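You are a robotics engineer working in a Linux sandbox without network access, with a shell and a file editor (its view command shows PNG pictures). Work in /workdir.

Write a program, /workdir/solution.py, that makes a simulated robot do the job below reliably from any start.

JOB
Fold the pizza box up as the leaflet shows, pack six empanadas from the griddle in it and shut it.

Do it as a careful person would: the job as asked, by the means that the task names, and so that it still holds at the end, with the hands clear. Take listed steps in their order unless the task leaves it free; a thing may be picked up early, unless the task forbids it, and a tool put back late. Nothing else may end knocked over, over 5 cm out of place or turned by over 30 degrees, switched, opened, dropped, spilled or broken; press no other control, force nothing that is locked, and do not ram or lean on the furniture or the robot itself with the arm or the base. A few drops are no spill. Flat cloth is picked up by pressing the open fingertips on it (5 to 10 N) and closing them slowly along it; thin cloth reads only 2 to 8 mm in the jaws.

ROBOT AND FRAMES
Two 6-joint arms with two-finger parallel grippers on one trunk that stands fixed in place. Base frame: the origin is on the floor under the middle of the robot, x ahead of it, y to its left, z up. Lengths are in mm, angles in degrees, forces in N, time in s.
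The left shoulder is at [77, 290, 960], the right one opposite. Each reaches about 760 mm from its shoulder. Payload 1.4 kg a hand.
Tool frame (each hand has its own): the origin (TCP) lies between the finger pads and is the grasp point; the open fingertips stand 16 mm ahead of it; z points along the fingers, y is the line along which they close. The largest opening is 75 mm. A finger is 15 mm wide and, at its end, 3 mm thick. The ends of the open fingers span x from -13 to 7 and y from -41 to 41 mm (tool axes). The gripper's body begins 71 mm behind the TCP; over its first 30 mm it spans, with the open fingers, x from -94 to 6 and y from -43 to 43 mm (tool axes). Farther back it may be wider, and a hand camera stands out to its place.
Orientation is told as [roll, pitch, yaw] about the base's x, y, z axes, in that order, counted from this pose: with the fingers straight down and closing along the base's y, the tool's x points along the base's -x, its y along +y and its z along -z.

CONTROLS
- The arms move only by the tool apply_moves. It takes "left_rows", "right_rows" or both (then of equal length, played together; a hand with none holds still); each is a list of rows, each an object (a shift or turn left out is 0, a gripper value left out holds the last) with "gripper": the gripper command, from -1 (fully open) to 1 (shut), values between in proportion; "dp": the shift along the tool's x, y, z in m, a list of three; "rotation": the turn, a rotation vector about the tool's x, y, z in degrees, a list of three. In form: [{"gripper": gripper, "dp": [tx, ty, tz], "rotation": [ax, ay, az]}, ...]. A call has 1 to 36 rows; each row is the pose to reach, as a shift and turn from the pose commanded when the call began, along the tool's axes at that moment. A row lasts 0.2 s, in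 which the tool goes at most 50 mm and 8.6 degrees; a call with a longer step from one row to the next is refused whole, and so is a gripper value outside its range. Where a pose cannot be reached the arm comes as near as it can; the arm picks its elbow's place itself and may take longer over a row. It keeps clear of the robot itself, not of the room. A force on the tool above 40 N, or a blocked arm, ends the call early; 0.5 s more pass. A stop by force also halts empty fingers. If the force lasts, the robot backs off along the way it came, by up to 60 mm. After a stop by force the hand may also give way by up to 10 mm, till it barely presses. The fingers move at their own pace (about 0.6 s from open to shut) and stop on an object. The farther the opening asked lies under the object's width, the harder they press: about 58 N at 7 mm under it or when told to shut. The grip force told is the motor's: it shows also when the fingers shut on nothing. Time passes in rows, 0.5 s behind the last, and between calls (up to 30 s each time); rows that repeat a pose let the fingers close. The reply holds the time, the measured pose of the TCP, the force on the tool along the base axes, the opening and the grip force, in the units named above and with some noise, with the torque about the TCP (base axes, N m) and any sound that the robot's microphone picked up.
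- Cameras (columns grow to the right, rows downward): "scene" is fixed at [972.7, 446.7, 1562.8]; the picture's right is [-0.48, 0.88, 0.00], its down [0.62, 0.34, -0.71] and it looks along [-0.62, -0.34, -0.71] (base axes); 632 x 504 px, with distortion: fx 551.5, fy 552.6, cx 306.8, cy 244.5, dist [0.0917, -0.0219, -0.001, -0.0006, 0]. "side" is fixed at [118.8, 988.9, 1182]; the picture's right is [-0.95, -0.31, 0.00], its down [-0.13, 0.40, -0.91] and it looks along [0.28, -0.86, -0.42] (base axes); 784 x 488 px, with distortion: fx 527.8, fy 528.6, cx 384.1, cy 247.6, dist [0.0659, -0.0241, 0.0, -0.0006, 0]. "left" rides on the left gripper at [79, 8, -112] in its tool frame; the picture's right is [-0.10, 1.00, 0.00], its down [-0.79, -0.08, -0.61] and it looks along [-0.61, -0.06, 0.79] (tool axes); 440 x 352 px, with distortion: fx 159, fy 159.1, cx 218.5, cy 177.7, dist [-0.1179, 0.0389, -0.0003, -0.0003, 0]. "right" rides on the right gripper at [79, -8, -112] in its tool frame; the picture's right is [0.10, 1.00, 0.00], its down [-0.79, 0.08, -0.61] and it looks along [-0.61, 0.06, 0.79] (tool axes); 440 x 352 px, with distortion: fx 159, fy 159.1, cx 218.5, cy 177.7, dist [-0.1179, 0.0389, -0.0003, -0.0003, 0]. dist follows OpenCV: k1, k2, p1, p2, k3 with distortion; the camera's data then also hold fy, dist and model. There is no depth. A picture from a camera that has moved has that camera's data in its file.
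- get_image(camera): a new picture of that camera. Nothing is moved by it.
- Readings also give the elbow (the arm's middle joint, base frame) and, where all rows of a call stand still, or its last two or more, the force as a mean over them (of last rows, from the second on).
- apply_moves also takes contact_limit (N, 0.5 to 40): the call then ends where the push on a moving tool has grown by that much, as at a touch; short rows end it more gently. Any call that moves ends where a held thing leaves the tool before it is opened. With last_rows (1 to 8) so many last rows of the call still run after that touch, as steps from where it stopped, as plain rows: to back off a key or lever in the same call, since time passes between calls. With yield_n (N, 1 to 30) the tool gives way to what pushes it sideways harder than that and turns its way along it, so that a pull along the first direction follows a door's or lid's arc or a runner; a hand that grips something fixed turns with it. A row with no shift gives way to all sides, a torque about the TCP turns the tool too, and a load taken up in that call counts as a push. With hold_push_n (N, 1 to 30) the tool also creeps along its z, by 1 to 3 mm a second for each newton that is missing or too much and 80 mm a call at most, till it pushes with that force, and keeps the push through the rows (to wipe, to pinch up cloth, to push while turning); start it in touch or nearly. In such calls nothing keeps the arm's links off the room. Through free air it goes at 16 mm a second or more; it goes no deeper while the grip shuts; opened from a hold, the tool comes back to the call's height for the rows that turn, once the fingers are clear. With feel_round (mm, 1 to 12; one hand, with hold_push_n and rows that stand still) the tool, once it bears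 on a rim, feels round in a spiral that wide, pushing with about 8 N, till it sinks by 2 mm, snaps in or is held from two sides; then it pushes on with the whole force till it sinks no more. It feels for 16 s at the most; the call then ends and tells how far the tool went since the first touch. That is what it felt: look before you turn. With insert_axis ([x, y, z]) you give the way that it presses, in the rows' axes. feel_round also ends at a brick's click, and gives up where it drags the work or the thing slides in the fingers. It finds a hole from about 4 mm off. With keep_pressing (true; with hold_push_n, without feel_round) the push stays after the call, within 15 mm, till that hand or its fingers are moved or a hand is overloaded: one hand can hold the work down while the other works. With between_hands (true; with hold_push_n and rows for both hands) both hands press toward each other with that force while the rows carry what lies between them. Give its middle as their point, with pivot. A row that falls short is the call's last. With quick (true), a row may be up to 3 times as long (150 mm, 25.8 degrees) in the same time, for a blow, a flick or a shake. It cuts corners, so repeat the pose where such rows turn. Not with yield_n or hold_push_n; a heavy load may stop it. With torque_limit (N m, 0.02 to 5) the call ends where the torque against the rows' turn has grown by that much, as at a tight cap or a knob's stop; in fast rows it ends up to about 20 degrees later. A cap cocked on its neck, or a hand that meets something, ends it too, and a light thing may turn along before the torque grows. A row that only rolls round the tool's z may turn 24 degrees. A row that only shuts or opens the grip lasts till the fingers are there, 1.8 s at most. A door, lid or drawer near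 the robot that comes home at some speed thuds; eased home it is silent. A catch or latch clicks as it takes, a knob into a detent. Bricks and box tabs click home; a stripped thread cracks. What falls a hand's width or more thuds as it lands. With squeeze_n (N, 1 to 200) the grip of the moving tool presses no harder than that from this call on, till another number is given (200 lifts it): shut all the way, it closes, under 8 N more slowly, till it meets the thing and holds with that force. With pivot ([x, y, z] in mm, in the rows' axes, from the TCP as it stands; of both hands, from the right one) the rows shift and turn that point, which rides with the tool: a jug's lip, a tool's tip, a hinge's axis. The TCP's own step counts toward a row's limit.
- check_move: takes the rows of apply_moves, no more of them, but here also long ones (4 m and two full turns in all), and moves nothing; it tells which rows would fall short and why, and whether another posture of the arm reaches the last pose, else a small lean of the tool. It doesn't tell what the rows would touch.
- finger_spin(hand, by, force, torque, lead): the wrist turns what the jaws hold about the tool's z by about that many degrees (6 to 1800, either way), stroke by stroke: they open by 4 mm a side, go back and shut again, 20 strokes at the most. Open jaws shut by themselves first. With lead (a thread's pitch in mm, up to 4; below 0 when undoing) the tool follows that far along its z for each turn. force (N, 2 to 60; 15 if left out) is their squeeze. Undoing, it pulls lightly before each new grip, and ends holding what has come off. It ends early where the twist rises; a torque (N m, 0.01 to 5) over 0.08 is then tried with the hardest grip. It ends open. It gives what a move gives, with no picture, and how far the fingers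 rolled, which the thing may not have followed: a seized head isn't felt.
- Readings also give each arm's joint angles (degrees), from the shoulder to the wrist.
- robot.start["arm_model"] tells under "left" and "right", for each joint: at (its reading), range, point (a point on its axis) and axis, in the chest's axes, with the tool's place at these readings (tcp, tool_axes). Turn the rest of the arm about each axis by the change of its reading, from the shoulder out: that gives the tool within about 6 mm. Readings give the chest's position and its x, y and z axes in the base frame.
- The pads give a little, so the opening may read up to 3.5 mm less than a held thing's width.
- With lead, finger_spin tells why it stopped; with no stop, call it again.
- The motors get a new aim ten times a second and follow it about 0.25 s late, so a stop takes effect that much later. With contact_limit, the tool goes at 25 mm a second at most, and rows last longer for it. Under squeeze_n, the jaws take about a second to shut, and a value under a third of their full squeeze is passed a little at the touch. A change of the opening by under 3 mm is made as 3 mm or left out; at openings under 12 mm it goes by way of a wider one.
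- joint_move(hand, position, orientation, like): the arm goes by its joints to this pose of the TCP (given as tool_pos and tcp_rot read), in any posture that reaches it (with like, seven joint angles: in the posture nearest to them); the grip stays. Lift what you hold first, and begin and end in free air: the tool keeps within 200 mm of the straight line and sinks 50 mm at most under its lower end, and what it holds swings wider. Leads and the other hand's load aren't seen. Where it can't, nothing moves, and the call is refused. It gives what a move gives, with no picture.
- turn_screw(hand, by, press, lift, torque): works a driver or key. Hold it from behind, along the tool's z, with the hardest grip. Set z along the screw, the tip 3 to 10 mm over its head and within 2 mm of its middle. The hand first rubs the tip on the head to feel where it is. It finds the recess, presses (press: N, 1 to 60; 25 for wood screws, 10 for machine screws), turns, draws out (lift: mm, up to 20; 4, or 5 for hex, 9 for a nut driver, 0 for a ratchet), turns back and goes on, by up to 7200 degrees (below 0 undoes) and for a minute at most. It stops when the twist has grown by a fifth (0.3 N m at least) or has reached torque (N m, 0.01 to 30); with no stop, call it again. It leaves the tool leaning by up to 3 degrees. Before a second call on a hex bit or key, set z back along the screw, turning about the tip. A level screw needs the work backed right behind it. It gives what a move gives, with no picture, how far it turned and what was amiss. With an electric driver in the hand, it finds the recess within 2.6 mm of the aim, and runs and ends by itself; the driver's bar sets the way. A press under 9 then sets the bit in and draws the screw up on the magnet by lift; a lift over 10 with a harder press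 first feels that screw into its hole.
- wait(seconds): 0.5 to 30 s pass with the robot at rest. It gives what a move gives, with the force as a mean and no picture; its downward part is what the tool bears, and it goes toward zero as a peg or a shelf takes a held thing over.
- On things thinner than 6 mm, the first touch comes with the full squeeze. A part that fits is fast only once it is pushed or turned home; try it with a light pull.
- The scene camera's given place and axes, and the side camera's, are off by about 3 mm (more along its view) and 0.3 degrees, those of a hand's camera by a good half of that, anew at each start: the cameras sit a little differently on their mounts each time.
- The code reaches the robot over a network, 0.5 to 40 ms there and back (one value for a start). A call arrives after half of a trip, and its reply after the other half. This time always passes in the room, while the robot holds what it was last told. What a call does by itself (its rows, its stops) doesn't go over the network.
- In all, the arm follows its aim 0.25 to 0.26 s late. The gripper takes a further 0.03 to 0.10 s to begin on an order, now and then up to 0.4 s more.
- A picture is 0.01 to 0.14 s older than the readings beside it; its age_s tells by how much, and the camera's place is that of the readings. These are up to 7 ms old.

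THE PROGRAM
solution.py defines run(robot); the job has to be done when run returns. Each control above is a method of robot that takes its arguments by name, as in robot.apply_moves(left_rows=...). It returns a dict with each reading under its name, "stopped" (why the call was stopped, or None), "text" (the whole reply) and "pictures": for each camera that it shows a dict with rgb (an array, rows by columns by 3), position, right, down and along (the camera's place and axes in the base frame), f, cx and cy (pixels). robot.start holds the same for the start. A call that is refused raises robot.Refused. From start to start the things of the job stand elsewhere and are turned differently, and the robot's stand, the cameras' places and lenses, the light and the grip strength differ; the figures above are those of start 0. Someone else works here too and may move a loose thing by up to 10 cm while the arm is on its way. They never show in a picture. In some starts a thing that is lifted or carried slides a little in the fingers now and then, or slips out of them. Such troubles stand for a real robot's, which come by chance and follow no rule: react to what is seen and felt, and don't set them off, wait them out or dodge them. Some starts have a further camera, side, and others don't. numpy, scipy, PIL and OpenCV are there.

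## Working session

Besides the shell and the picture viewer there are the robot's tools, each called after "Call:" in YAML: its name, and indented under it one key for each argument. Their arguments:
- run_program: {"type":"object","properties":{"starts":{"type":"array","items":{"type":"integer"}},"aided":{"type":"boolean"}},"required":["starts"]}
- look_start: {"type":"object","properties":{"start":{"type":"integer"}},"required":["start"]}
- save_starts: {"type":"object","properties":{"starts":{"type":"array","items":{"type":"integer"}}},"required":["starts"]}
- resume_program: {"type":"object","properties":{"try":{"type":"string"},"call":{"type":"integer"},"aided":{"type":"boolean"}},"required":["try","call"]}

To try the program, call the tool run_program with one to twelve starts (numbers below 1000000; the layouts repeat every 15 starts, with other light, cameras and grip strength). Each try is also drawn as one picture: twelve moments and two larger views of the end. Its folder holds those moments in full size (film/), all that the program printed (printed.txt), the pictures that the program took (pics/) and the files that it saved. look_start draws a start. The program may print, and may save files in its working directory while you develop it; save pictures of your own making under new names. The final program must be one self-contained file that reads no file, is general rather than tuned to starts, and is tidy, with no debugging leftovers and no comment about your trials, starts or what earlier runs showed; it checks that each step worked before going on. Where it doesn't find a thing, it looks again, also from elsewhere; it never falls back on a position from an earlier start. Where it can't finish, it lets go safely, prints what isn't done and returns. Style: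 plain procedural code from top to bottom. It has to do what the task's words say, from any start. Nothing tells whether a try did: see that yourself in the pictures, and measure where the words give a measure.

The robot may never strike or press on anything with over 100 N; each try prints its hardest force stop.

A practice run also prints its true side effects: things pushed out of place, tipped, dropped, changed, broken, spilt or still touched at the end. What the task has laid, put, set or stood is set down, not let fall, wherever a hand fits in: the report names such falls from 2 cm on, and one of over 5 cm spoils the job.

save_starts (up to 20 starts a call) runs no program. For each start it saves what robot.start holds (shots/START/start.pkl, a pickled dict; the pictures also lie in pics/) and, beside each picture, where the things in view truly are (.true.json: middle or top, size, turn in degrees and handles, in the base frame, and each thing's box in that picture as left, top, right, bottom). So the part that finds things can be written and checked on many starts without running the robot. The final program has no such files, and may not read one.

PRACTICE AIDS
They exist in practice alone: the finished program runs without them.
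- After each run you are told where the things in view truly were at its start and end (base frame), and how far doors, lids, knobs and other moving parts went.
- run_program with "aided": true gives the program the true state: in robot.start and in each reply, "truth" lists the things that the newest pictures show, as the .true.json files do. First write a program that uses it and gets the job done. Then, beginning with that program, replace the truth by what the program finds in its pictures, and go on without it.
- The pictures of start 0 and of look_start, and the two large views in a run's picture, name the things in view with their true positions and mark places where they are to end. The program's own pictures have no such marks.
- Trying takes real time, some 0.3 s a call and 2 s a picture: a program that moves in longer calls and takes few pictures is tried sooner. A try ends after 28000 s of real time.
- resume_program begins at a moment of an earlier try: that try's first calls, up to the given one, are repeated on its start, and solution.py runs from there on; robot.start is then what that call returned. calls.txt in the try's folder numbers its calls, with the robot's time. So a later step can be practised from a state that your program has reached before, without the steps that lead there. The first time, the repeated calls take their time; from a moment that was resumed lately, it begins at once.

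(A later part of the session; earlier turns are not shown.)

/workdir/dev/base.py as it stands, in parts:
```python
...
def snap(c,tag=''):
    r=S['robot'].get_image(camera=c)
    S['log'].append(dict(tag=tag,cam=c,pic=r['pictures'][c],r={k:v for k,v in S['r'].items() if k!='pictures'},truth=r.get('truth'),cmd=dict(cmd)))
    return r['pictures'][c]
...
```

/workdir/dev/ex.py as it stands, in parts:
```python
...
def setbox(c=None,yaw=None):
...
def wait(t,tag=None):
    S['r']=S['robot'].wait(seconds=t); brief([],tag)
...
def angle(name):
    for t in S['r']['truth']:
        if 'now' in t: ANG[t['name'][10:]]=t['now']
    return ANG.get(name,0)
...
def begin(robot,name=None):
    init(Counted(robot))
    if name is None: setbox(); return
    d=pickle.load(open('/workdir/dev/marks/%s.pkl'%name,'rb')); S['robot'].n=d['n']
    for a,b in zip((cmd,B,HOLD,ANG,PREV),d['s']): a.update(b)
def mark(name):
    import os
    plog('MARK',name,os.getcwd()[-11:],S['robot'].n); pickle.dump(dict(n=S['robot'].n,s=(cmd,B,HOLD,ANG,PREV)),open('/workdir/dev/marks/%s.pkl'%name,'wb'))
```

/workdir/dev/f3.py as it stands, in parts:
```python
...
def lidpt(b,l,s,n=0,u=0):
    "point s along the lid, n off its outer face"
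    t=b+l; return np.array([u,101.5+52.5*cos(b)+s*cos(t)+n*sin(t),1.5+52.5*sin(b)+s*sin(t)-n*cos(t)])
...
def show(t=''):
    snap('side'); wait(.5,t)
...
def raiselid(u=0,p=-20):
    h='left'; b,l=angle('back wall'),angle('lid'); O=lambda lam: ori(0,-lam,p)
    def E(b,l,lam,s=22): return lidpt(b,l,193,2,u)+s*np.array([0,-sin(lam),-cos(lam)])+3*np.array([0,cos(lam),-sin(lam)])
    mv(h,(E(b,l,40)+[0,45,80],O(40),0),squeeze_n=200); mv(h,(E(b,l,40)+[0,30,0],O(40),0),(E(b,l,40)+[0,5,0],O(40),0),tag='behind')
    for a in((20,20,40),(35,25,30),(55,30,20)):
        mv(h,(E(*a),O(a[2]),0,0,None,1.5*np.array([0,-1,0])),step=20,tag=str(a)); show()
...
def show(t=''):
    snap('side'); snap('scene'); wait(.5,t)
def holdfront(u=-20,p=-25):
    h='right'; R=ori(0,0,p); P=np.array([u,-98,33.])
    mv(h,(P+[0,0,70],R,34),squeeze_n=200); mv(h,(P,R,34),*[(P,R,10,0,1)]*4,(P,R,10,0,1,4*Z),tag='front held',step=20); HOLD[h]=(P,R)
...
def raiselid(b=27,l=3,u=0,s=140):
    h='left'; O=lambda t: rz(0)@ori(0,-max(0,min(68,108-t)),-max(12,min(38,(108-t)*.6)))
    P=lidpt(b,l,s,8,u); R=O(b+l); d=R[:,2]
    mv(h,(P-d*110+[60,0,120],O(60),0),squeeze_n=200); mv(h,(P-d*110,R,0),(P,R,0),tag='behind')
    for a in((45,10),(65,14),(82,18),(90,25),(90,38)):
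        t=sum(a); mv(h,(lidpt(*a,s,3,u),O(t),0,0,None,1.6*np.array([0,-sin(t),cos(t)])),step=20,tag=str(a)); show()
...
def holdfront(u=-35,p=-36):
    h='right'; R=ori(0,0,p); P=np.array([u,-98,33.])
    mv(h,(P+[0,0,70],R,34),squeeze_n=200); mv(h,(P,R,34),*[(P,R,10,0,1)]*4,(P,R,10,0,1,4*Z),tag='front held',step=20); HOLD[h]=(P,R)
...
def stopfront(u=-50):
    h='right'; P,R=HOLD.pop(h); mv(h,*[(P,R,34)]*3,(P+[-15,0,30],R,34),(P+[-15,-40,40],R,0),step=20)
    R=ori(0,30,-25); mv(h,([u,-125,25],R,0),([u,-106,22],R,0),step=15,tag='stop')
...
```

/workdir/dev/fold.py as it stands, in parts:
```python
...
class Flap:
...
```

```bash
cd /workdir; cat dev/front.py dev/model.py dev/cal6.py
```

```text
from fold import *
def outside(P0,R,org,axes,ext,mh):
    for s in np.arange(-25,70,1.):
        q=(P0+s*mh+FING@R.T-org)@axes.T
        if not((q[:,0]>ext[0])&(q[:,0]<ext[1])&(q[:,1]>ext[2])&(q[:,1]<ext[3])&(q[:,2]<1.5)).any(): break
    return P0+s*mh
def ear2(h,su,sv,R,top=135,r=38,zt=26):
    nm=('right' if su>0 else 'left'); sg=angle(nm+' side'); name=nm+(' back ear' if sv>0 else ' front ear'); plog('=====',name,sg)
    e=np.array([su*cos(sg),0,sin(sg)]); n=np.array([-su*sin(sg),0,cos(sg)]); v=np.array([0,sv,0.]); H=np.array([su*101.5,sv*98.2,1.5])
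    m=lambda t: sin(t)*v-cos(t)*n
    def T(t,gap=0):
        b=cos(t)*v+sin(t)*n; mh=m(t)*[1,1,0]; mh/=np.linalg.norm(mh)
        return outside(H+zt*e+r*b,R,H,np.array([e,b,m(t)]),(0,51,0,61),mh)+gap*mh
    t0=angle(name)
    mv(h,(T(t0,12)+[0,0,65],R,0),squeeze_n=200); mv(h,(T(t0,12),R,0),tag='in')
    ts=np.linspace(t0,top,15); way=[(T(t),R,0,0,None,-m(t)*(0.5+t/100)) for t in ts]
    mv(h,*way[:8],tag='half'); mv(h,*way[8:],tag="top"); wait(3)
    mv(h,*[(T(t,2),R,0) for t in(120,100,80)],(T(65,8),R,0),(T(65,8)+[0,0,65],R,0)); snap(h); wait(.5,'rest'); setbox()
def place(h,x,y,yaw,at=(0,20),D=8):
    at=np.array([*at,3.])
    for i in range(3):
        d=(np.array([x,y,740])-B['c'])@B['R']; a=yaw-np.degrees(np.arctan2(B['R'][1,0],B['R'][0,0])); plog('place',d,a)
        if np.linalg.norm(d)<8 and abs(a)<3: break
        R=ori(0); e=d+rz(a)@at; n=(e-at)/np.linalg.norm(e-at)
        mv(h,(at+[0,0,80],R,75),(at+[0,0,10],R,75),(at,R,75,0,None,D*Z),step=20)
        mv(h,(at,R,75,0,None,D*Z+.5*D*n),(e,ori(a),75,0,None,D*Z+.5*D*n),step=8)
        p=tipnow(h,0); mv(h,(p,ori(a),75,0,None,D*Z),(p+[0,0,80],ori(a),75),step=15); snap(h); wait(.5,'placed'); setbox()
def leanR(h,tip,t,psi):
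    d=B['c']+B['R']@np.array(tip,float)-[60,-300*SG[h],0]; az=np.degrees(np.arctan2(d[1],d[0])-np.arctan2(B['R'][1,0],B['R'][0,0])); return rz(az)@ry(-t)@rz(psi-az)@R0
def hold2(h,uv,t,psi,F=20,w=0):
    R=leanR(h,[*uv,3],t,psi); z=3+6*abs(R[2,0])+(w/2+1)*abs(R[2,1]); HOLD[h]=(uv,R,z,w)
    mv(h,([*uv,90],R,w),squeeze_n=200); mv(h,([*uv,z+12],R,w),([*uv,z],R,w,0,None,F*Z),step=15,tag='held')
def letgo2(h,up=90):
    uv,R,z,w=HOLD.pop(h); mv(h,([*uv,z],R,w),([*uv,up],R,w),step=20)
def crack5(f,D=18,Fi=4,sq=13,top=36,turn=3,a=16,t0=None,stage=99,dw=0):
    h,O,o,L=f.h,f.O,f.o,f.L; t0=angle(f.name) if t0 is None else t0; plog('--- crack5',f.name,D,Fi,sq,top,turn,a,t0)
    x0=L*cos(t0); w=min(75,a+x0+7); r0=-np.degrees(3/w); P=f.P(x0+7-w,3)
    mv(h,(P+[0,0,67],O(0),w,-o),squeeze_n=sq)
    mv(h,(P+[0,0,10],O(r0),w,-o),(P,O(r0),w,-o,None,3*Z,3*Z),step=12,tag='land')
    P=tipnow(h,-o)
    mv(h,(P,O(r0),w,-o,None,D*Z,3*Z-2*f.d),(P,O(r0),w-7,-o,1,D*Z,3*Z-Fi*f.d),tag='close')
    w=S['r'][h+'_gripper_width']; P=tipnow(h,-o); a=w-x0; way=[]
    for t in np.arange(turn,top+1,turn)*1.0:
        dx,dz=a+L*cos(max(t,t0)),L*sin(t)
        way.append((P,O(r0+np.degrees(np.arctan2(dz,dx))),np.hypot(dx,dz),-o,1,D*Z,-Fi*f.d))
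    for i in range(0,len(way),stage):
        mv(h,*way[i:i+stage],turn=8.5,tag='crack')
        if stage<99: snap(h); wait(.5,'')
    R=way[-1][1]; dw and wait(dw,"dwell")
    mv(h,(P,R,75,-o,None,5*Z),(P-8*f.d+[0,0,6],O(15),75,-o),(P-8*f.d+[0,0,67],O(0),75,-o),turn=8); snap(h); wait(.5,'rest'); setbox()
FL['IW']=Flap('left',(-22,-156),180,'inner wall',53.5,flip=-1)
LAG={}
def track(h,ws,tag=None,gain=.8,cap=9,reset=False,**kw):
    "move through waypoints (tip,R,w,f[,g]) adding the joint lag seen so far"
    if reset or h not in LAG: LAG[h]=np.zeros(6)
    way=[]
    for w in ws:
        a,A,g=W(h,*w); q=ik(h,a,A); way.append((*fk(h,q+LAG[h]),g))
    r=play({h:way},quiet=True,**kw); brief([h],tag); chk(r)
    d=LAG[h]+gain*(q-ik(h,*pose(r,h))); LAG[h]=d*min(1,cap/max(abs(d).max(),1e-6))
def FP(x,z,u): return np.array([u,-101.5+x,z])
def plough(u=-10,lam=35,p=-15):
    h='right'; R=ori(0,lam,p); z0=1.7+6*sin(-p)*cos(lam); plog('--- plough')
    mv(h,(FP(-120,70,u),R,75,-1)); mv(h,(FP(-120,12,u),R,75,-1),(FP(-120,z0,u),R,75,-1,None,3*Z),step=12,tag='land')
    mv(h,(FP(-104,z0,u),R,75,-1,None,3*Z+[0,5,0]),step=5,tag='push'); snap(h)
    mv(h,(FP(-90,18,u),R,75,-1,None,[0,5,1]),step=6,tag='up1'); snap(h)
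    mv(h,(FP(-66,40,u),R,75,-1,None,[0,4,1]),(FP(-42,56,u),R,75,-1,None,[0,3,1]),step=10,tag='up2'); snap(h)
    mv(h,(FP(-90,30,u),R,75,-1),(FP(-135,40,u),R,75,-1),(FP(-150,80,u),R,75,-1),step=20); snap(h); wait(.5,'rest')
def chain(t1,phi,r):
    a=np.array([-cos(t1),sin(t1)])*51.2+[0,1.5]; b=a+6.6*np.array([-cos(t1+phi/2),sin(t1+phi/2)])
    t=t1+phi; return b+r*np.array([-cos(t),sin(t)])-1.5*np.array([sin(t),cos(t)])
def roll(u=-10,p=-25):
    h='right'; plog('--- roll'); O=lambda l: ori(0,l,p)
    mv(h,(FP(-135,60,u),O(45),0,1),squeeze_n=30); mv(h,(FP(-125,18,u),O(45),0,1),(FP(-85,20,u),O(45),0,1),tag='in',step=15)
    track(h,[(FP(-55,50,u),O(50),0,1)],'a',reset=True,step=10)
    track(h,[(FP(-25,75,u),O(55),25,1)],'b',step=10); snap(h)
    track(h,[(FP(0,82,u),O(55),45,1)],'c',step=10); snap(h)
    for phi,r,zl in((45,32,40),(65,31,38),(85,30,36),(105,30,32),(125,30,28),(145,30,24),(160,30,22)):
        U=chain(90,phi,r); d=U-[-2,zl]; track(h,[(FP(*U,u),O(np.degrees(np.arctan2(d[1],d[0]))),np.linalg.norm(d),1)],'phi%d'%phi,step=8,turn=5); snap(h)
    snap('side'); mark('roll')
    track(h,[(FP(8,20,u),O(0),10,1,1)]*5,'shut',squeeze_n=60); snap(h); snap('side')
    track(h,[(FP(20,20,u),O(0),40,1)]*3,'open'); mv(h,(FP(20,100,u),O(0),40,1)); snap(h); snap('side'); wait(.5,'rest')
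def push(t1,phi,r,k=5.):
    U=chain(t1,phi,r); Hm=np.array([-cos(t1),sin(t1)])*53+[0,1.5]; M=lambda t,t0: k*max(0,min(t-t0,.424*t+7))
    A=np.array([[U[1]-1.5,-U[0]],[U[1]-Hm[1],Hm[0]-U[0]]]); F=np.linalg.solve(A,[M(t1,15)*(1+.15*(t1>70)),M(phi/2,5)])
    return U,np.array([0,*F])
def roll(u=-10,p=-32,r=33):
    h='right'; plog('--- roll'); O=lambda l: ori(0,l,p)
    mv(h,(FP(-130,60,u),O(45),0,1),squeeze_n=60); mv(h,(FP(-120,24,u),O(45),0,1),(FP(*chain(16,12,r),u)+[0,-8,0],O(45),0,1),tag='in',step=15)
    def way(t1,phi,l,w):
        U,F=push(t1,phi,r)
        if np.linalg.norm(F)>7: F*=7/np.linalg.norm(F)
        return (FP(*U,u)+[0,-1.5,1.5+4*sin(-p)*(t1+phi>120)],O(l),w,1,None,F)
    mv(h,way(25,22,45,0),way(35,32,45,0),way(48,42,45,0),tag='a',step=8); snap(h)
    mv(h,way(60,52,45,20),way(70,62,40,40),tag='b',step=8); snap(h)
    mv(h,way(78,75,35,52),tag='c',step=6); snap(h)
    mv(h,way(84,90,28,52),tag='d',step=6); snap(h)
    mv(h,way(88,105,22,48),tag='e',step=6); snap(h); snap('side'); mark('roll')
    for phi,l,D,Fv in((120,15,7,2),(135,10,8,3),(150,5,7,3),(165,0,5,3)):
        U=chain(90,phi,r); w=(U[0]+2)/cos(l)
        mv(h,(FP(*U,u),O(l),w,1,None,D*Z,[0,Fv,0]),tag='phi%d'%phi,step=4,turn=3); snap(h)
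    snap('side')
    mv(h,*[(FP(8,20,u),O(0),10,1,1,3*Z,[0,2,0])]*5,tag='shut'); snap(h); snap('side')
    mv(h,*[(FP(20,20,u),O(0),40,1)]*3,tag='open'); mv(h,(FP(20,100,u),O(0),40,1)); snap(h); snap('side'); wait(.5,'rest')
def plough(u=-10,lam=35,p=-15,top=120):
    h='right'; R=ori(0,lam,p); z0=1.7+6*sin(-p)*cos(lam); plog('--- plough')
    def T(f):
        if f<55: s=np.interp(f,[5,55],[6,22]); return FP(-51.2-57*cos(f)+s*sin(lam),max(z0,57*sin(f)-s*cos(lam)+2),u)
        return FP(-51.2-35*cos(f)-3*sin(f),2+35*sin(f)-2*cos(f),u)
    mv(h,(FP(-120,70,u),R,75,-1)); mv(h,(FP(-120,12,u),R,75,-1),(FP(-120,z0,u),R,75,-1,None,3*Z),step=12,tag='land')
    mv(h,(T(5),R,75,-1,None,3*Z+[0,5,0]),step=5,tag='push')
    mv(h,*[(T(f),R,75,-1,None,[0,6,0]) for f in(12,20,28)],step=6,tag='28'); snap(h)
    mv(h,*[(T(f),R,75,-1,None,[0,4,-1]) for f in(37,46,55)],step=6,tag='55'); snap(h)
    mv(h,*[(T(f),R,75,-1,None,[0,3,-1.5]) for f in(66,78,90)],step=8,tag='90'); snap(h)
    mv(h,*[(T(f),R,75,-1,None,[0,2.5,-3]) for f in np.linspace(100,top,3)],step=8,tag='top'); snap(h)
    mv(h,(T(90),R,75,-1),(T(60),R,75,-1),(FP(-105,35,u),R,75,-1),(FP(-125,80,u),R,75,-1),step=20); snap(h); wait(.5,'rest')
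def roll(u=-10,p=-32,r=28):
    h='right'; plog('--- roll'); O=lambda l: ori(0,l,p)
    def C(t1,f):
        t=t1+f; return np.array([-cos(t1),sin(t1)])*51.2+[0,1.5]+(r+6.6)*np.array([-cos(t),sin(t)])-4*np.array([sin(t),cos(t)])
    mv(h,(FP(-110,70,u),O(45),0,1),squeeze_n=60); mv(h,(FP(-100,32,u),O(45),0,1),(FP(*C(0,55),u),O(45),0,1),tag='in',step=15)
    def way(t1,f,l,w,F=2.5): return (FP(*C(t1,f),u),O(l),w,1,None,F*np.array([0,cos(t1),-sin(t1)]))
    mv(h,way(5,70,45,0,1),way(12,80,45,0),way(30,85,45,0),tag='a',step=8); snap(h)
    mv(h,way(45,85,42,15),way(60,85,38,30),tag='b',step=8); snap(h)
    mv(h,way(75,88,32,46),tag='c',step=6); snap(h)
    mv(h,way(87,95,25,44,3),tag='d',step=6); snap(h); snap('side'); mark('roll')
    for phi,l,D,Fv in((110,20,5,0),(125,15,7,1),(140,10,8,2),(155,5,7,2),(168,0,5,2)):
        U=chain(90,phi,r); w=(U[0]+2)/cos(l)
        mv(h,(FP(*U,u),O(l),w,1,None,D*Z,[0,Fv,0]),tag='phi%d'%phi,step=4,turn=3); snap(h)
    snap('side')
    mv(h,*[(FP(8,20,u),O(0),10,1,1,3*Z,[0,1,0])]*5,tag='shut'); snap(h); snap('side')
    mv(h,*[(FP(20,20,u),O(0),40,1)]*3,tag='open'); mv(h,(FP(20,100,u),O(0),40,1)); snap(h); snap('side'); wait(.5,'rest')
def plough(u=-15,lam=35,p=-15,p2=-30,top=108):
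    h='right'; R=ori(0,lam,p); z0=1.7+6*sin(-p)*cos(lam); plog('--- plough'); R2=ori(0,lam,p2)
    def T(f,s): return FP(-55-53*cos(f)+s*sin(lam),max(z0,53*sin(f)-s*cos(lam)+2),u)
    mv(h,(FP(-120,70,u),R,75,-1),squeeze_n=40); mv(h,(FP(-120,12,u),R,75,-1),(FP(-120,z0,u),R,75,-1,None,3*Z),step=12,tag='land')
    mv(h,(T(5,6),R,75,-1,None,3*Z+[0,5,0]),step=5,tag='push')
    mv(h,*[(T(f,s),R,75,-1,None,[0,6,0]) for f,s in((14,9),(23,13),(32,17))],step=6,tag='32'); snap(h)
    mv(h,(T(40,20),R2,30,-1,None,[0,4,-1]),step=6,turn=4,tag='40'); snap(h)
    mv(h,(T(45,21),R2,12,-1,None,[0,3,-2]),(T(50,22),R2,7,-1,None,[0,2,-3]),*[(T(55,22),R2,3,-1,1,[0,2,-3])]*4,step=6,tag='shut'); snap(h)
    d=tipnow(h,0)-FP(-57,1.5,u); r=np.linalg.norm(d[1:]); plog('r',r)
    way=[(FP(-57-r*cos(f),1.5+r*sin(f),u),ori(0,90-f,p2),3,0,1,4*Z) for f in np.linspace(55,top,9)]
    mv(h,*way[:6],tag='mid'); mv(h,*way[6:],*way[-1:]*5,tag='top'); snap(h)
    mv(h,*way[::-1],tag='back'); a=way[0]
    mv(h,*[(a[0],a[1],40,0)]*2,(a[0]+[0,-30,45],a[1],40,0),(FP(-125,90,u),R,40,0),step=20); snap(h); wait(.5,'rest')
def track(h,ws,tag=None,gain=.8,cap=11,reset=False,**kw):
    if reset or h not in LAG: LAG[h]=np.zeros(6)
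    way=[]
    for w in ws:
        a,A,g=W(h,*w); q=ik(h,*W(h,*w[:5])[:2]); d=ik(h,a,A)-q+LAG[h]; d*=min(1,cap/max(abs(d).max(),1e-6)); way.append((*fk(h,q+d),g))
    r=play({h:way},quiet=True,**kw); e=tipnow(h,w[3])-w[0]; brief([h],tag and tag+' e%s lag%s'%(e.round().astype(int),d.round().astype(int))); chk(r)
    LAG[h]=np.clip(LAG[h]+gain*(q-ik(h,*pose(r,h))),-cap,cap); return e
def roll(u=-10,p=-32,r=27,F=5):
    h='right'; plog('--- roll'); O=lambda l: ori(0,l,p)
    def C(t1,f):
        t=t1+f; return np.array([-cos(t1),sin(t1)])*57.5+[0,1.5]+r*np.array([-cos(t),sin(t)])-4*np.array([sin(t),cos(t)])
    mv(h,(FP(-110,70,u),O(45),0,1),squeeze_n=60); mv(h,(FP(-100,30,u),O(45),0,1),(FP(*C(3,48),u),O(45),0,1),tag='in',step=15)
    def way(t1,f,l,w,F=F): return (FP(*C(t1,f),u),O(l),w,1,None,F*np.array([0,cos(t1),-sin(t1)]))
    track(h,[way(10,70,45,0,3)],'10',reset=True,step=6)
    for a in((20,80,45,0),(32,85,45,0),(44,85,42,10),(56,85,38,22),(68,88,34,36),(78,92,30,42),(86,98,25,42)):
        track(h,[way(*a)],'%d'%a[0],step=6); snap(h)
    snap('side'); mark('roll')
    for phi,l,D,Fv in((112,20,6,0),(126,15,7,1),(140,10,8,2),(154,5,7,3),(168,0,5,3)):
        U=chain(90,phi,r); w=(U[0]+2)/cos(l)
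        track(h,[(FP(*U,u),O(l),w,1,None,D*Z,[0,Fv,0])],tag='phi%d'%phi,step=4,turn=3); snap(h)
    snap('side')
    mv(h,*[(FP(8,24,u),O(0),10,1,1,3*Z,[0,1,0])]*5,tag='shut'); snap(h); snap('side')
    mv(h,*[(FP(20,20,u),O(0),40,1)]*3,tag='open'); mv(h,(FP(20,100,u),O(0),40,1)); snap(h); snap('side'); wait(.5,'rest')
def plough(u=-15,lam=35,p=-15,p2=-30,top=110):
    h='right'; R=ori(0,lam,p); z0=1.7+6*sin(-p)*cos(lam); plog('--- plough'); R2=ori(0,lam,p2)
    def T(f,s): return FP(-55-53*cos(f)+s*sin(lam),max(z0,53*sin(f)-s*cos(lam)+2),u)
    mv(h,(FP(-120,70,u),R,75,-1),squeeze_n=40); mv(h,(FP(-120,12,u),R,75,-1),(FP(-120,z0,u),R,75,-1,None,3*Z),step=12,tag='land')
    mv(h,(T(5,6),R,75,-1,None,3*Z+[0,5,0]),step=5,tag='push')
    mv(h,*[(T(f,s),R,75,-1,None,[0,6,0]) for f,s in((14,9),(23,13),(32,17))],step=6,tag='32')
    mv(h,(T(40,20),R2,30,-1,None,[0,4,-1]),step=6,turn=4,tag='40')
    mv(h,(T(45,21),R2,12,-1,None,[0,3,-2]),(T(50,22),R2,7,-1,None,[0,2,-3]),*[(T(55,22),R2,3,-1,1,[0,2,-3])]*4,step=6,tag='shut'); snap(h)
    d=tipnow(h,0)-FP(-57,6,u); r=np.linalg.norm(d[1:]); plog('r',r)
    P=lambda t1,f,F: (FP(-56.5*cos(t1)-r*cos(f),4+56.5*sin(t1)+r*sin(f),u),ori(0,90-f,p2),3,0,1,F)
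    way=[P(0,f,4*Z) for f in np.linspace(55,top,9)]
    mv(h,*way[:6],tag='mid'); mv(h,*way[6:],*way[-1:]*5,tag='top'); snap(h)
    mv(h,*[P(t,f,5*np.array([0,sin(t),cos(t)])*min(1,t/20)) for t,f in((8,100),(16,97),(24,95),(32,95),(40,95),(48,97))],tag='lift'); snap(h)
    a=P(22,75,None); mv(h,P(35,85,None),a,tag='back')
    mv(h,*[(a[0],a[1],40,0)]*2,(a[0]+[0,-15,50],a[1],40,0),(FP(-110,110,u),R,40,0),step=20); snap(h); wait(.5,'rest')
def raisewall(u=-10,p=-30,lam=45):
    h='right'; R=ori(0,lam,p); plog('--- raise'); t0=angle('front wall')
    def T(t): 
        if t<55: return FP(-53*cos(t)+14*sin(lam)-5,max(6,53*sin(t)-14*cos(lam)-2),u)
        return FP(-38*cos(t)-4.5*sin(t),1.5+38*sin(t)-4.5*cos(t),u)
    mv(h,(FP(-95,70,u),R,0),squeeze_n=60); mv(h,(FP(-75,8,u),R,0),(T(t0)+[0,-4,0],R,0),step=12,tag='in')
    way=lambda t: (T(t),R,0,0,None,5.5*np.array([0,sin(t),cos(t)]))
    for i,t in enumerate((t0+10,45,60,72,82,90)): track(h,[way(t)],'t%d'%t,reset=i==0,step=5)
    snap(h); mv(h,(T(70),R,0),(T(50)+[0,-15,0],R,0),(FP(-75,50,u),R,0),step=12); snap(h); wait(.5,'rest')
def roll(u=-10,p=-32,r=27):
    h='right'; plog('--- roll'); O=lambda l: ori(0,l,p)
    def C(t1,f):
        t=t1+f; return np.array([-cos(t1),sin(t1)])*57.5+[0,1.5]+r*np.array([-cos(t),sin(t)])-4*np.array([sin(t),cos(t)])
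    t0=angle('front wall'); f0=angle('wall top')+angle('inner wall')
    mv(h,(FP(*C(t0,f0)+[-20,5],u),O(45),0,1),squeeze_n=60); mv(h,(FP(*C(t0,f0),u),O(45),0,1),tag='in',step=8)
    def way(t1,f,l,w,F): return (FP(*C(t1,f),u),O(l),w,1,None,F*np.array([0,sin(t1+f-10),cos(t1+f-10)]))
    for i,a in enumerate(((56,64,45,15,2),(65,76,40,32,3.5),(73,88,34,44,5),(81,98,28,42,6),(88,106,24,39,7))):
        track(h,[way(*a)],'%d'%a[0],step=6,reset=i==0); snap(h)
    snap('side'); mark('roll')
    for phi,l,D,Fv in((118,18,7,1),(130,14,8,2),(142,10,8,3),(154,5,7,4),(168,0,5,4)):
        U=chain(90,phi,r); w=(U[0]+2)/cos(l)
        track(h,[(FP(*U,u),O(l),w,1,None,D*Z,[0,Fv,0])],tag='phi%d'%phi,step=4,turn=3); snap(h)
    snap('side')
    mv(h,*[(FP(8,24,u),O(0),10,1,1,3*Z,[0,1,0])]*5,tag='shut'); snap(h); snap('side')
    mv(h,*[(FP(20,20,u),O(0),40,1)]*3,tag='open'); mv(h,(FP(20,100,u),O(0),40,1)); snap(h); snap('side'); wait(.5,'rest')
def bend(f,top=145,F=7,dw=9,r=36):
    h,O,o=f.h,f.O,f.o; plog('--- bend',f.name)
    T=lambda t: f.P(r*cos(t)+1.5*sin(t),1.5+r*sin(t)-1.5*cos(t)); N=lambda t: -f.d*sin(t)-Z*cos(t)
    mv(h,(f.P(36,75),O(0),40,o)); mv(h,(f.P(36,35),O(0),40,o),step=20)
    mv(h,*[(T(t),O(0),40,o,None,N(t)*F*min(1,(t-70)/50)) for t in np.linspace(85,top,9)],tag='bent')
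    wait(dw,'dwell %d'%dw)
    mv(h,*[(T(t),O(0),40,o) for t in(130,110,90)],(f.P(20,r+5),O(0),40,o),(f.P(20,80),O(0),40,o),step=15); snap(h); wait(.5,'rest'); setbox()
import numpy as np
from scipy.spatial.transform import Rotation as Rot
def rect(a,b,c,d): return [(a,c),(b,c),(b,d),(a,d)]
# name: parent, pivot, axis, convex outline in the flat blank
PAN={'B':(None,(0,0),(1,0),rect(-101.5,101.5,-101.5,101.5)),
 'FW':('B',(0,-101.5),(-1,0),rect(-101.5,101.5,-152.7,-101.5)),
 'WT':('FW',(0,-152.7),(-1,0),rect(-99.5,99.5,-159.3,-152.7)),
 'IW':('WT',(0,-159.3),(-1,0),[(-96.5,-209.5),(96.5,-209.5),(99,-159.3),(-99,-159.3)]),
 'BW':('B',(0,101.5),(1,0),rect(-101.5,101.5,101.5,154)),
 'LID':('BW',(0,154),(1,0),rect(-97.1,97.1,154,346)),
 'LF':('LID',(0,346),(1,0),[(-92,346),(92,346),(81,390.3),(-81,390.3)])}
for n,s in(('R',1),('L',-1)):
    m=lambda P:[(s*u,v) for u,v in P]
    PAN[n+'S']=('B',(s*101.5,0),(0,-s),m(rect(101.5,153.3,-98.2,98.2)))
    for e,t in(('F',-1),('B',1)):
        PAN[n+e+'E']=(n+'S',(s*128,t*98.2),(t,0),m([(u,t*v) for u,v in((104.5,98.2),(151.5,98.2),(151.5,138),(141.5,158.5),(104.5,158.5))]))
    PAN[n+'W']=('LID',(s*97.1,250),(0,-s),m([(97.1,157),(114,166),(125,178),(133,190),(141,207),(141,324),(97.1,342)]))
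def frames(A):
    "each panel's (R,t): box point = R@flat point+t; flat points have z=0 at mid thickness"
    F={'B':(np.eye(3),np.array([0,0,1.5]))}
    for n,(par,pv,ax,_) in PAN.items():
        if par is None: continue
        Q=Rot.from_rotvec(np.array([*ax,0.])*np.radians(A.get(n,0))).as_matrix(); p=np.array([*pv,0.]); R,t=F[par]
        F[n]=(R@Q,t+R@(p-Q@p))
    return F
EDG={}
for n,v in PAN.items():
    P=np.array(v[3],float); d=np.roll(P,-1,0)-P; N=np.c_[d[:,1],-d[:,0]]/np.linalg.norm(d,axis=1)[:,None]
    N*=np.sign(((P-P.mean(0))*N).sum(1))[:,None]; EDG[n]=(N,(N*P).sum(1))
def dist(P,F,n):
    R,t=F[n]; q=(P-t)@R; N,c=EDG[n]; a=(q[:,:2]@N.T-c).max(1); b=abs(q[:,2])-1.5
    return np.hypot(np.maximum(a,0),np.maximum(b,0))+np.minimum(np.maximum(a,b),0)
def hand(w):
    "surface points in the tool frame, from the middle of the fingertips"
    P=[]
    for s in np.arange(0,88,2.):
        x0=np.interp(s,[0,16,44,66],[-6,-20,-50,-94]); th=np.interp(s,[0,16,71],[3,7,22])
        for x in np.linspace(x0,6,max(3,int((6-x0)/5))):
            for f in(-1,1):
                for y in(0,th*np.interp(x,[-20,0],[.6,1])): P.append([x,f*min(w/2+y,max(43,w/2+3+s*.25)),-s])
    for x in np.linspace(-94,6,11):
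        for y in np.linspace(-43,43,9):
            for z in(-87,-102,-117): P.append([x,y,z])
    for d in np.array(np.meshgrid(*[[-22,0,22]]*3)).reshape(3,-1).T: P.append(np.array([79,0,-128])+d)
    return np.array(P)
def near(tip,R,w,A,skip=(),f=0):
    P=np.array(tip)+(hand(w)-[0,f*w/2,0])@R.T; F=frames(A)
    return min((dist(P,F,n).min(),n) for n in PAN if n not in skip)
from base import *
from scipy.optimize import least_squares
def grav(h,q):
    p,R,sh,el,wr,W,A,B=fk(h,q,True); ms=[((sh+el)/2,1.3),((el+wr)/2,1.0),((wr+W)/2,0.8),(W+R@[0,0,70],0.9)]
    return np.array([sum(np.cross(c-o,[0,0,-m*9.81e-3])@ax for c,m in ms[k:]) for o,ax,k in((sh,A[:,1],0),(el,A[:,1],1),(wr,A[:,1],2),(W,B[:,0]*SG[h],3))])
def model(h,pt,Rt,x):
    q=ik(h,pt,Rt); q2=q+x[:6]; q2[1:5]+=grav(h,q)*x[6:10]
    p,R=fk(h,q2); p=p+R@x[10:13]; R=R@Rot.from_rotvec(x[13:16],degrees=True).as_matrix()
    Q=Rot.from_rotvec(x[19:22],degrees=True).as_matrix(); return Q@(p-[400,150,743])+[400,150,743]+x[16:19],Q@R
def fitmodel(D,h):
    dd=[d for d in D if d['h']==h]
    def res(x):
        o=[]
        for d in dd:
            p,R=model(h,d['pt'],d['Rt'],x); o.append(np.r_[p-d['ph'],4*Rot.from_matrix(R@d['Rh'].T).as_rotvec(degrees=True)])
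        return np.r_[np.ravel(o),x*0.2]
    return least_squares(res,np.zeros(22)).x
if __name__=='__main__':
    D=pickle.load(open('../runs/003_start6/cal.pkl','rb'))
    pickle.dump({h:fitmodel(D,h) for h in('left','right')},open('x6.pkl','wb'))
else:
    X=pickle.load(open('/workdir/dev/x6.pkl','rb'))
    def true(h,r=None): return model(h,*pose(r or S['r'],h),X[h])
    def reading(h,p,R):
        a,A=np.array(p,float),R
        for _ in range(3):
            b,B=model(h,a,A,X[h]); a=a+p-b; A=R@B.T@A
        return a,A
```

```bash
cd /workdir; cat > dev/f4.py <<'EOF'
from f3 import *
def uncrease(al=-60,u=30):
    h='left'; f=Flap('left',(u,346),0,'lid flap',44.3,pitch=-15); r=22; T=lambda t: f.P(r*cos(t),1.5+r*sin(t)); O=f.O
    mv(h,(T(98)+[0,0,70],O(8),40),squeeze_n=45); mv(h,(T(98),O(8),40),*[(T(98),O(8),3,0,1)]*5,tag='grip')
    way=[(T(90+a),O(a),3,0,1,3*Z) for a in np.linspace(8,al,10)]
    mv(h,*way[1:],tag='rolled',turn=8); snap(h); wait(6,'dwell'); mv(h,*way[-2:5:-1],tag='back',turn=8); a=way[6]
    mv(h,*[(a[0],a[1],40)]*3,(a[0]-a[1][:,2]*60,a[1],40),(a[0]+[0,0,90],O(0),40),step=20); snap(h); wait(.5,'rest'); setbox()
def liftlid(top=75,u=30,p=-25):
    h='left'; lf=angle('lid flap')
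    def P(t):
        b,l=t*.85,t*.15; return lidpt(b,l,192,0,u)+20*np.array([0,cos(t+lf),sin(t+lf)])
    O=lambda t: ori(0,min(lf-90+t+min(t,10),58),p)
    mv(h,(P(0)-O(0)[:,2]*70,O(0),40),squeeze_n=25); mv(h,(P(0),O(0),40),*[(P(0),O(0),3,0,1)]*5,tag='grip')
    ts=np.linspace(0,top,11); way=[(P(t),O(t),3,0,1,1.2*np.array([0,-sin(t),cos(t)])+2*min(1,t/15)*np.array([0,cos(t),sin(t)])) for t in ts]
    mv(h,*way[1:],tag='top',step=25); show(); wait(4,'dwell')
    mv(h,*[w[:5] for w in way[9:3:-1]],tag='back'); a=way[4]
    mv(h,*[(a[0],a[1],50)]*3,(a[0]-a[1][:,2]*50,a[1],50),(a[0]+[0,0,80],O(0),50),step=20); show('rest')
def ajar(u=30,p=-12,s=140):
    h='left'; R=ori(0,0,p)
    for a in((90,25),(90,38),(90,52),(90,68)):
        t=sum(a); mv(h,(lidpt(*a,s,2,u),R,0,0,None,2*np.array([0,-sin(t),cos(t)])),step=15,tag=str(a))
    show(); wait(5,'dwell'); mv('right',([-50,-190,70],ori(0,20,-25),0))
    mv(h,(lidpt(90,50,s,2,u),R,0),(lidpt(90,30,s,25,u),R,0),([u,190,200],ori(0,-15,p),0),step=12); show('rest')
def tuck(u=0,F=9,p=-20):
    h='left'; R=ori(0,-15,-12); b,l=angle('back wall'),angle('lid'); x=lidpt(b,0,0)[1]
    mv(h,([u,x+30,120],R,0),([u,x+20,28],R,0),([u,107,28],R,0),step=15,tag='stop')
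    h='right'; t0=180-b-l; O=lambda r: ori(0,r,p); Q=lambda th,s,n=2: lidpt(90,90-th,s,n,u)
    mv(h,([u,-150,240],O(-15),75,1),(lidpt(b,l,150,30,u),O(-20),75,1),squeeze_n=200,tag='over')
    mv(h,*[(Q(th,150),O(np.interp(th,[24,45],[0,-20])),75,1,None,1.5*Z) for th in np.linspace(min(t0,50),24,5)],step=12,tag='24'); show()
    def front(th,d,gap=0): return Q(th,192,0)+[0,-1.5-gap,-d]
    wl=lambda F: ([u,106,28],R,0,0,None,[0,-F,0])
    for th,d,gap,f,r in((23,19,18,.4,2),(22,24,6,.8,3),(21,26,-1,1,4),(17,26,-1,1,5),(13,26,-1,1,6),(9,25,0,.9,6)):
        mv2([wl(F*f)],[(front(th,d,gap),O(r),75,-1,None,[0,F*f,-1.5])],step=6,tag='th%d'%th); show()
    mv2([wl(0)],[(front(9,25,8),O(6),75,-1)],step=6,tag='off'); mv(h,(front(9,25,8)+[0,0,60],O(0),75,-1)); show('rest')
    mv(h,(Q(9,172,25),O(0),0)); mv(h,(Q(9,172),O(0),0),(Q(4,172),O(0),0,0,None,3*Z),(Q(0,172),O(0),0,0,None,8*Z),step=6,tag='home'); show(); wait(5,'dwell')
    mv2([([u,160,150],R,0)],[(Q(0,172),O(0),0),(Q(0,172,100),O(0),0)],step=12); show('rest'); wait(20,'later')
EOF
cat > solution.py <<'EOF'
import sys,time; sys.path.insert(0,'/workdir/dev')
from f4 import *
def run(robot):
    begin(robot,'squeezed')
    uncrease(); mark('springy')
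    holdfront(); liftlid(); raiselid(b=max(8,angle('back wall')-4))
    stopfront(); ajar(); mark('ajar')
    tuck()
EOF
cat dry; cat lg; ./dry 2>&1 | tail -20
```

```text
#!/usr/bin/env python3
import sys,os,pickle; sys.path[:0]=['/workdir','/workdir/dev']; os.chdir('/workdir/dev/out')
import numpy as np, ex, base, clear
from base import *
from builtins import print
class Mock:
    Refused=RuntimeError
    def __init__(s): s.start=pickle.load(open('/workdir/shots/6/start.pkl','rb')); s.start['truth']=[]; s.w={'left':75,'right':75}; s.P=None
    def rep(s):
        if s.P is None: s.P=dict(cmd)
        r=dict(stopped=None,text='',clock=0,truth=[],pictures={c:None for c in('left','right','scene','side')})
        for h,(p,R) in s.P.items(): r.update({h+'_tool_pos':p,h+'_tcp_rot':R2rpy(R),h+'_gripper_width':s.w[h],h+'_grasp_force':0})
        return r
    def apply_moves(s,**k):
        if s.P is None: s.P=dict(C0)
        P0=dict(s.P); n=max(len(k.get(h+'_rows',[])) for h in P0); g=999; sh=999
        for i in range(n):
            for h in P0:
                if h+'_rows' in k:
                    r=k[h+'_rows'][i]; p,R=P0[h]; s.P[h]=(p+R@r['dp']*1000,R@Rot.from_rotvec(r['rotation'],degrees=True).as_matrix())
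                    if 'gripper' in r: s.w[h]=67 if r['gripper']==1 and s.w[h]>60 and s.P[h][0][2]<790 else 37.5*(1-r['gripper'])
                    if margin(h,*s.P[h])<0: print('row margin',h,ik(h,*s.P[h]))
            b=[clear.balls(h,*s.P[h]) for h in P0]; g=min(g,clear.gap(*b)); sh=min(sh,*map(clear.shelf,b))
        if g<25 or sh<15: print('gap %.0f shelf %.0f'%(g,sh),[(s.P[h][0]).round() for h in P0])
        return s.rep()
    def get_image(s,**k): return s.rep()
    def wait(s,**k): return s.rep()
b0=ex.begin; C0={}
def begin(r,n=None): b0(r,n); C0.update(cmd)
ex.begin=begin; ex.mark=lambda n:None; base.save=ex.save=lambda:None
pl=ex.plog
def plog(*a):
    if a[0]=='MARGIN': print(*a)
    pl(*a)
ex.plog=plog; ex.Far.__init__=lambda s:None
def ld(h,p,R,F,M):
    if margin(h,*loaded(h,p,R,F,M))<0: print('loaded margin',h,p,ik(h,*loaded(h,p,R,F,M)))
    return p,R
ex.loaded=ld
import solution; solution.run(Mock()); print('dry end:',open('log.txt').read().split('\n')[-2][:100])
#!/bin/bash
d=$(ls -d /workdir/runs/*/ | tail -1); echo $d; cut -c1-${2:-190} $d/log.txt | tail -${1:-60}
MARGIN right [  0. 304. -28.] [ 66.9  88.7  13.8  86.2 114.7  63. ]
Traceback (most recent call last):
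  File "/workdir/./dry", line 40, in <module>
    import solution; solution.run(Mock()); print('dry end:',open('log.txt').read().split('\n')[-2][:100])
                     ~~~~~~~~~~~~^^^^^^^^
  File "/workdir/solution.py", line 8, in run
    tuck()
    ~~~~^^
  File "/workdir/dev/f4.py", line 28, in tuck
    mv(h,([u,-150,240],O(-15),75,1),(lidpt(b,l,150,30,u),O(-20),75,1),squeeze_n=200,tag='over')
    ~~^^^^^^^^^^^^^^^^^^^^^^^^^^^^^^^^^^^^^^^^^^^^^^^^^^^^^^^^^^^^^^^^^^^^^^^^^^^^^^^^^^^^^^^^^
  File "/workdir/dev/ex.py", line 46, in mv
    r=play({h:[W(h,*w) for w in ws]},quiet=True,**kw); brief([h],tag); chk(r); return r
               ~^^^^^^
  File "/workdir/dev/ex.py", line 35, in W
    if margin(h,a,A)<0: plog('MARGIN',h,np.round(tip),ik(h,a,A)); raise Far()
                                                                  ^^^^^^^^^^^
ex.Far
```

Call:
resume_program:
  try: "078_start6"
  call: 395
  aided: true

```text
start 6: the program crashed; ended at 804 s after 61 calls; force stops 0; side effects: wj box front is still touched; wj box inner is still touched; picture: runs/088_start6/film.png
truly, at the start (base frame, mm): pizza box middle [408.0, 156.0, 741.0], turned 8.0 degrees; empanada middle [358.0, -203.0, 757.0], turned -6.0 degrees; pizza box inside top [408.0, 158.0, 743.0], turned 8.0 degrees; empanada middle [460.0, -205.0, 757.0], turned 5.0 degrees; empanada middle [359.0, -125.0, 757.0], turned 3.0 degrees; empanada middle [563.0, -207.0, 757.0], turned -3.0 degrees; empanada middle [462.0, -127.0, 757.0], turned -4.0 degrees; empanada middle [565.0, -129.0, 757.0], turned 4.0 degrees; pizza box left side middle [283.0, 138.0, 741.0], turned to 0.0 degrees (shut 90.0, open 0.0); pizza box left front ear middle [301.0, 12.0, 741.0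], turned to -0.0 degrees (shut 90.0, open 0.0); pizza box front wall middle [427.0, 30.0, 741.0], turned to -0.0 degrees (shut 90.0, open 0.0); pizza box wall top middle [431.0, 2.0, 741.0], turned to -0.0 degrees (shut 90.0, open 0.0); pizza box inner wall middle [435.0, -27.0, 741.0], turned to 0.0 degrees (shut 90.0, open 0.0); pizza box left back ear middle [265.0, 263.0, 741.0], turned to 0.0 degrees (shut 90.0, open 0.0); pizza box back wall middle [390.0, 282.0, 741.0], turned to -0.0 degrees (shut 90.0, open 0.0); griddle middle [461.0, -168.0, 745.0], turned -91.0 degrees
truly, at the end (base frame, mm): pizza box middle [373.0, -27.0, 752.0], turned 2.0 degrees; empanada middle [345.0, -251.0, 757.0], turned -4.0 degrees; pizza box inside top [373.0, -25.0, 753.0], turned 2.0 degrees; empanada middle [448.0, -250.0, 757.0], turned 7.0 degrees; empanada middle [343.0, -173.0, 757.0], turned 5.0 degrees; empanada middle [551.0, -247.0, 757.0], turned -1.0 degrees; empanada middle [446.0, -171.0, 757.0], turned -2.0 degrees; empanada middle [549.0, -169.0, 757.0], turned 6.0 degrees; pizza box wall top middle [380.0, -126.0, 803.0], turned to 64.8 degrees (shut 90.0, open 0.0); pizza box left front ear middle [306.0, -127.0, 783.0], turned to 89.5 degrees (shut 90.0, open 0.0); pizza box inner wall middle [378.0, -116.0, 781.0], turned to 100.0 degrees (shut 90.0, open 0.0); pizza box front wall middle [378.0, -129.0, 776.0], turned to 88.7 degrees (shut 90.0, open 0.0); pizza box back wall middle [371.0, 93.0, 771.0], turned to 46.2 degrees (shut 90.0, open 0.0); pizza box lid middle [380.0, 133.0, 883.0], turned to 29.8 degrees (shut 90.0, open 0.0); pizza box right front ear middle [450.0, -123.0, 770.0], turned to 89.5 degrees (shut 90.0, open 0.0); pizza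 box right back ear middle [446.0, 70.0, 771.0], turned to 97.9 degrees (shut 90.0, open 0.0)
truly, parts that move: pizza box left side turns from 90 (shut) to 0 (open) degrees: 0 at the start, 0 to 89.6 on the way, 89.3 at the end; pizza box left front ear turns from 90 (shut) to 0 (open) degrees: -0 at the start, -0 to 89.5 on the way, 89.5 at the end; pizza box front wall turns from 90 (shut) to 0 (open) degrees: -0 at the start, -0 to 90.5 on the way, 88.7 at the end; pizza box wall top turns from 90 (shut) to 0 (open) degrees: -0 at the start, -0 to 89.3 on the way, 64.8 at the end; pizza box inner wall turns from 90 (shut) to 0 (open) degrees: 0 at the start, 0 to 104.6 on the way, 100 at the end; pizza box left back ear turns from 90 (shut) to 0 (open) degrees: 0 at the start, 0 to 0 on the way, 0 at the end; pizza box back wall turns from 90 (shut) to 0 (open) degrees: -0 at the start, -0 to 91.2 on the way, 46.2 at the end; pizza box lid flap turns from 90 (shut) to 0 (open) degrees: 98.2 at the start, 18.8 to 98.3 on the way, 47.9 at the end
Traceback (most recent call last):
  File "solution.py", line 8, in run
    tuck()
    ~~~~^^
  File "/workdir/dev/f4.py", line 28, in tuck
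    mv(h,([u,-150,240],O(-15),75,1),(lidpt(b,l,150,30,u),O(-20),75,1),squeeze_n=200,tag='over')
    ~~^^^^^^^^^^^^^^^^^^^^^^^^^^^^^^^^^^^^^^^^^^^^^^^^^^^^^^^^^^^^^^^^^^^^^^^^^^^^^^^^^^^^^^^^^
  File "/workdir/dev/ex.py", line 46, in mv
    r=play({h:[W(h,*w) for w in ws]},quiet=True,**kw); brief([h],tag); chk(r); return r
               ~^^^^^^
  File "/workdir/dev/ex.py", line 35, in W
    if margin(h,a,A)<0: plog('MARGIN',h,np.round(tip),ik(h,a,A)); raise Far()
                                                                  ^^^^^^^^^^^
ex.Far
```

```bash
cd /workdir; ./lg 50 220
```

```text
/workdir/runs/088_start6/
grip: l [ 28 342  30] F[10  3 -3] w2/58.4 box=384,66,742/1/0
rolled: l [ 31 369  18] F[ 22  26 -10] w2/58.4 box=386,64,742/1/0 lid flap=32
dwell: 
back: l [ 30 360  25] F[ 3  2 -5] w2/58.7 box=390,62,742/1/0 lid flap=52
rest: box=390,61,741/1/0 lid flap=56
MARK springy /088_start6 404
front held: r [ -34 -100   33][-34 -92  33] F[-2 -3 -3] w9/58.1 box=390,64,742/1/0 IW=92 FW=90
grip: l [ 30 359  21] F[ 3  1 -2] w2/25.1 lid flap=57
top: l [ 31 162 253] F[-5  6 -2] w2/25.1 box=391,67,746/1/2 lid flap=68 IW=91 LID=13
: 
dwell: LID=12
back: l [ 31 316 143] F[ 0  3 -1] w2/25.1 box=391,66,743/1/1 lid flap=69 IW=92 LID=1
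rest: 
behind: l [ 45 341  17] F[ 1 -3 -2] w0/44.6 LID=-1
(25, 5, 55, 35): l [ 50 295 103] F[1 0 0] w0/44.8 LID=0
: 
(45, 10, 48, 45): l [ 53 221 170] F[3 3 2] w0/44.7 LID=6
: 
(65, 14, 35, 55): l [ 31 151 185] F[6 2 4] w0/44.2 LID=9
: 
(82, 18, 20, 60): l [ 29  86 192] F[2 0 1] w0/44.8 
: 
(90, 25, 8, 60): l [ 30  51 183] F[ 0 -1 -1] w0/44.4 LID=22 lid flap=68
: box=391,65,743/1/1
stop: r [ -19 -103   48][-19 -96  53] F[  3   7 -12] w9/58.2 box=410,73,780/1/23 LID=15 WT=75 IW=105 BW=91
(90, 25): l [ 32  39 184] F[-4  2 -4] w0/44.6 box=410,73,781/1/23 LID=17
(90, 38): l [ 31  18 167] F[ 5 -5  1] w0/44.8 box=410,72,783/1/24 LID=37 WT=76 IW=104 RBE=97
(90, 52): l [ 31  14 154] F[-1 -5 -7] w0/44.1 box=410,72,781/1/23 LID=46 RBE=99
(90, 68): l [ 33  29 121] F[-10  -4 -10] w0/44.2 box=412,75,763/1/12 LID=56 WT=63 IW=99 FW=88 lid flap=25
: lid flap=24
dwell: box=412,75,762/1/11 LID=57 WT=62 lid flap=19
rest: box=373,-26,752/2/5 WT=65 IW=100 FW=89 lid flap=48 LS=89 LID=30
MARK ajar /088_start6 455
stop: l [ -1 109  28] F[-1  0  0] w0/44.0 box=373,-27,752/2/5 BW=46 RBE=98
MARGIN right [  0.  67. 202.] [ 55.8  65.2  13.8 104.  116.2  50.2]
```

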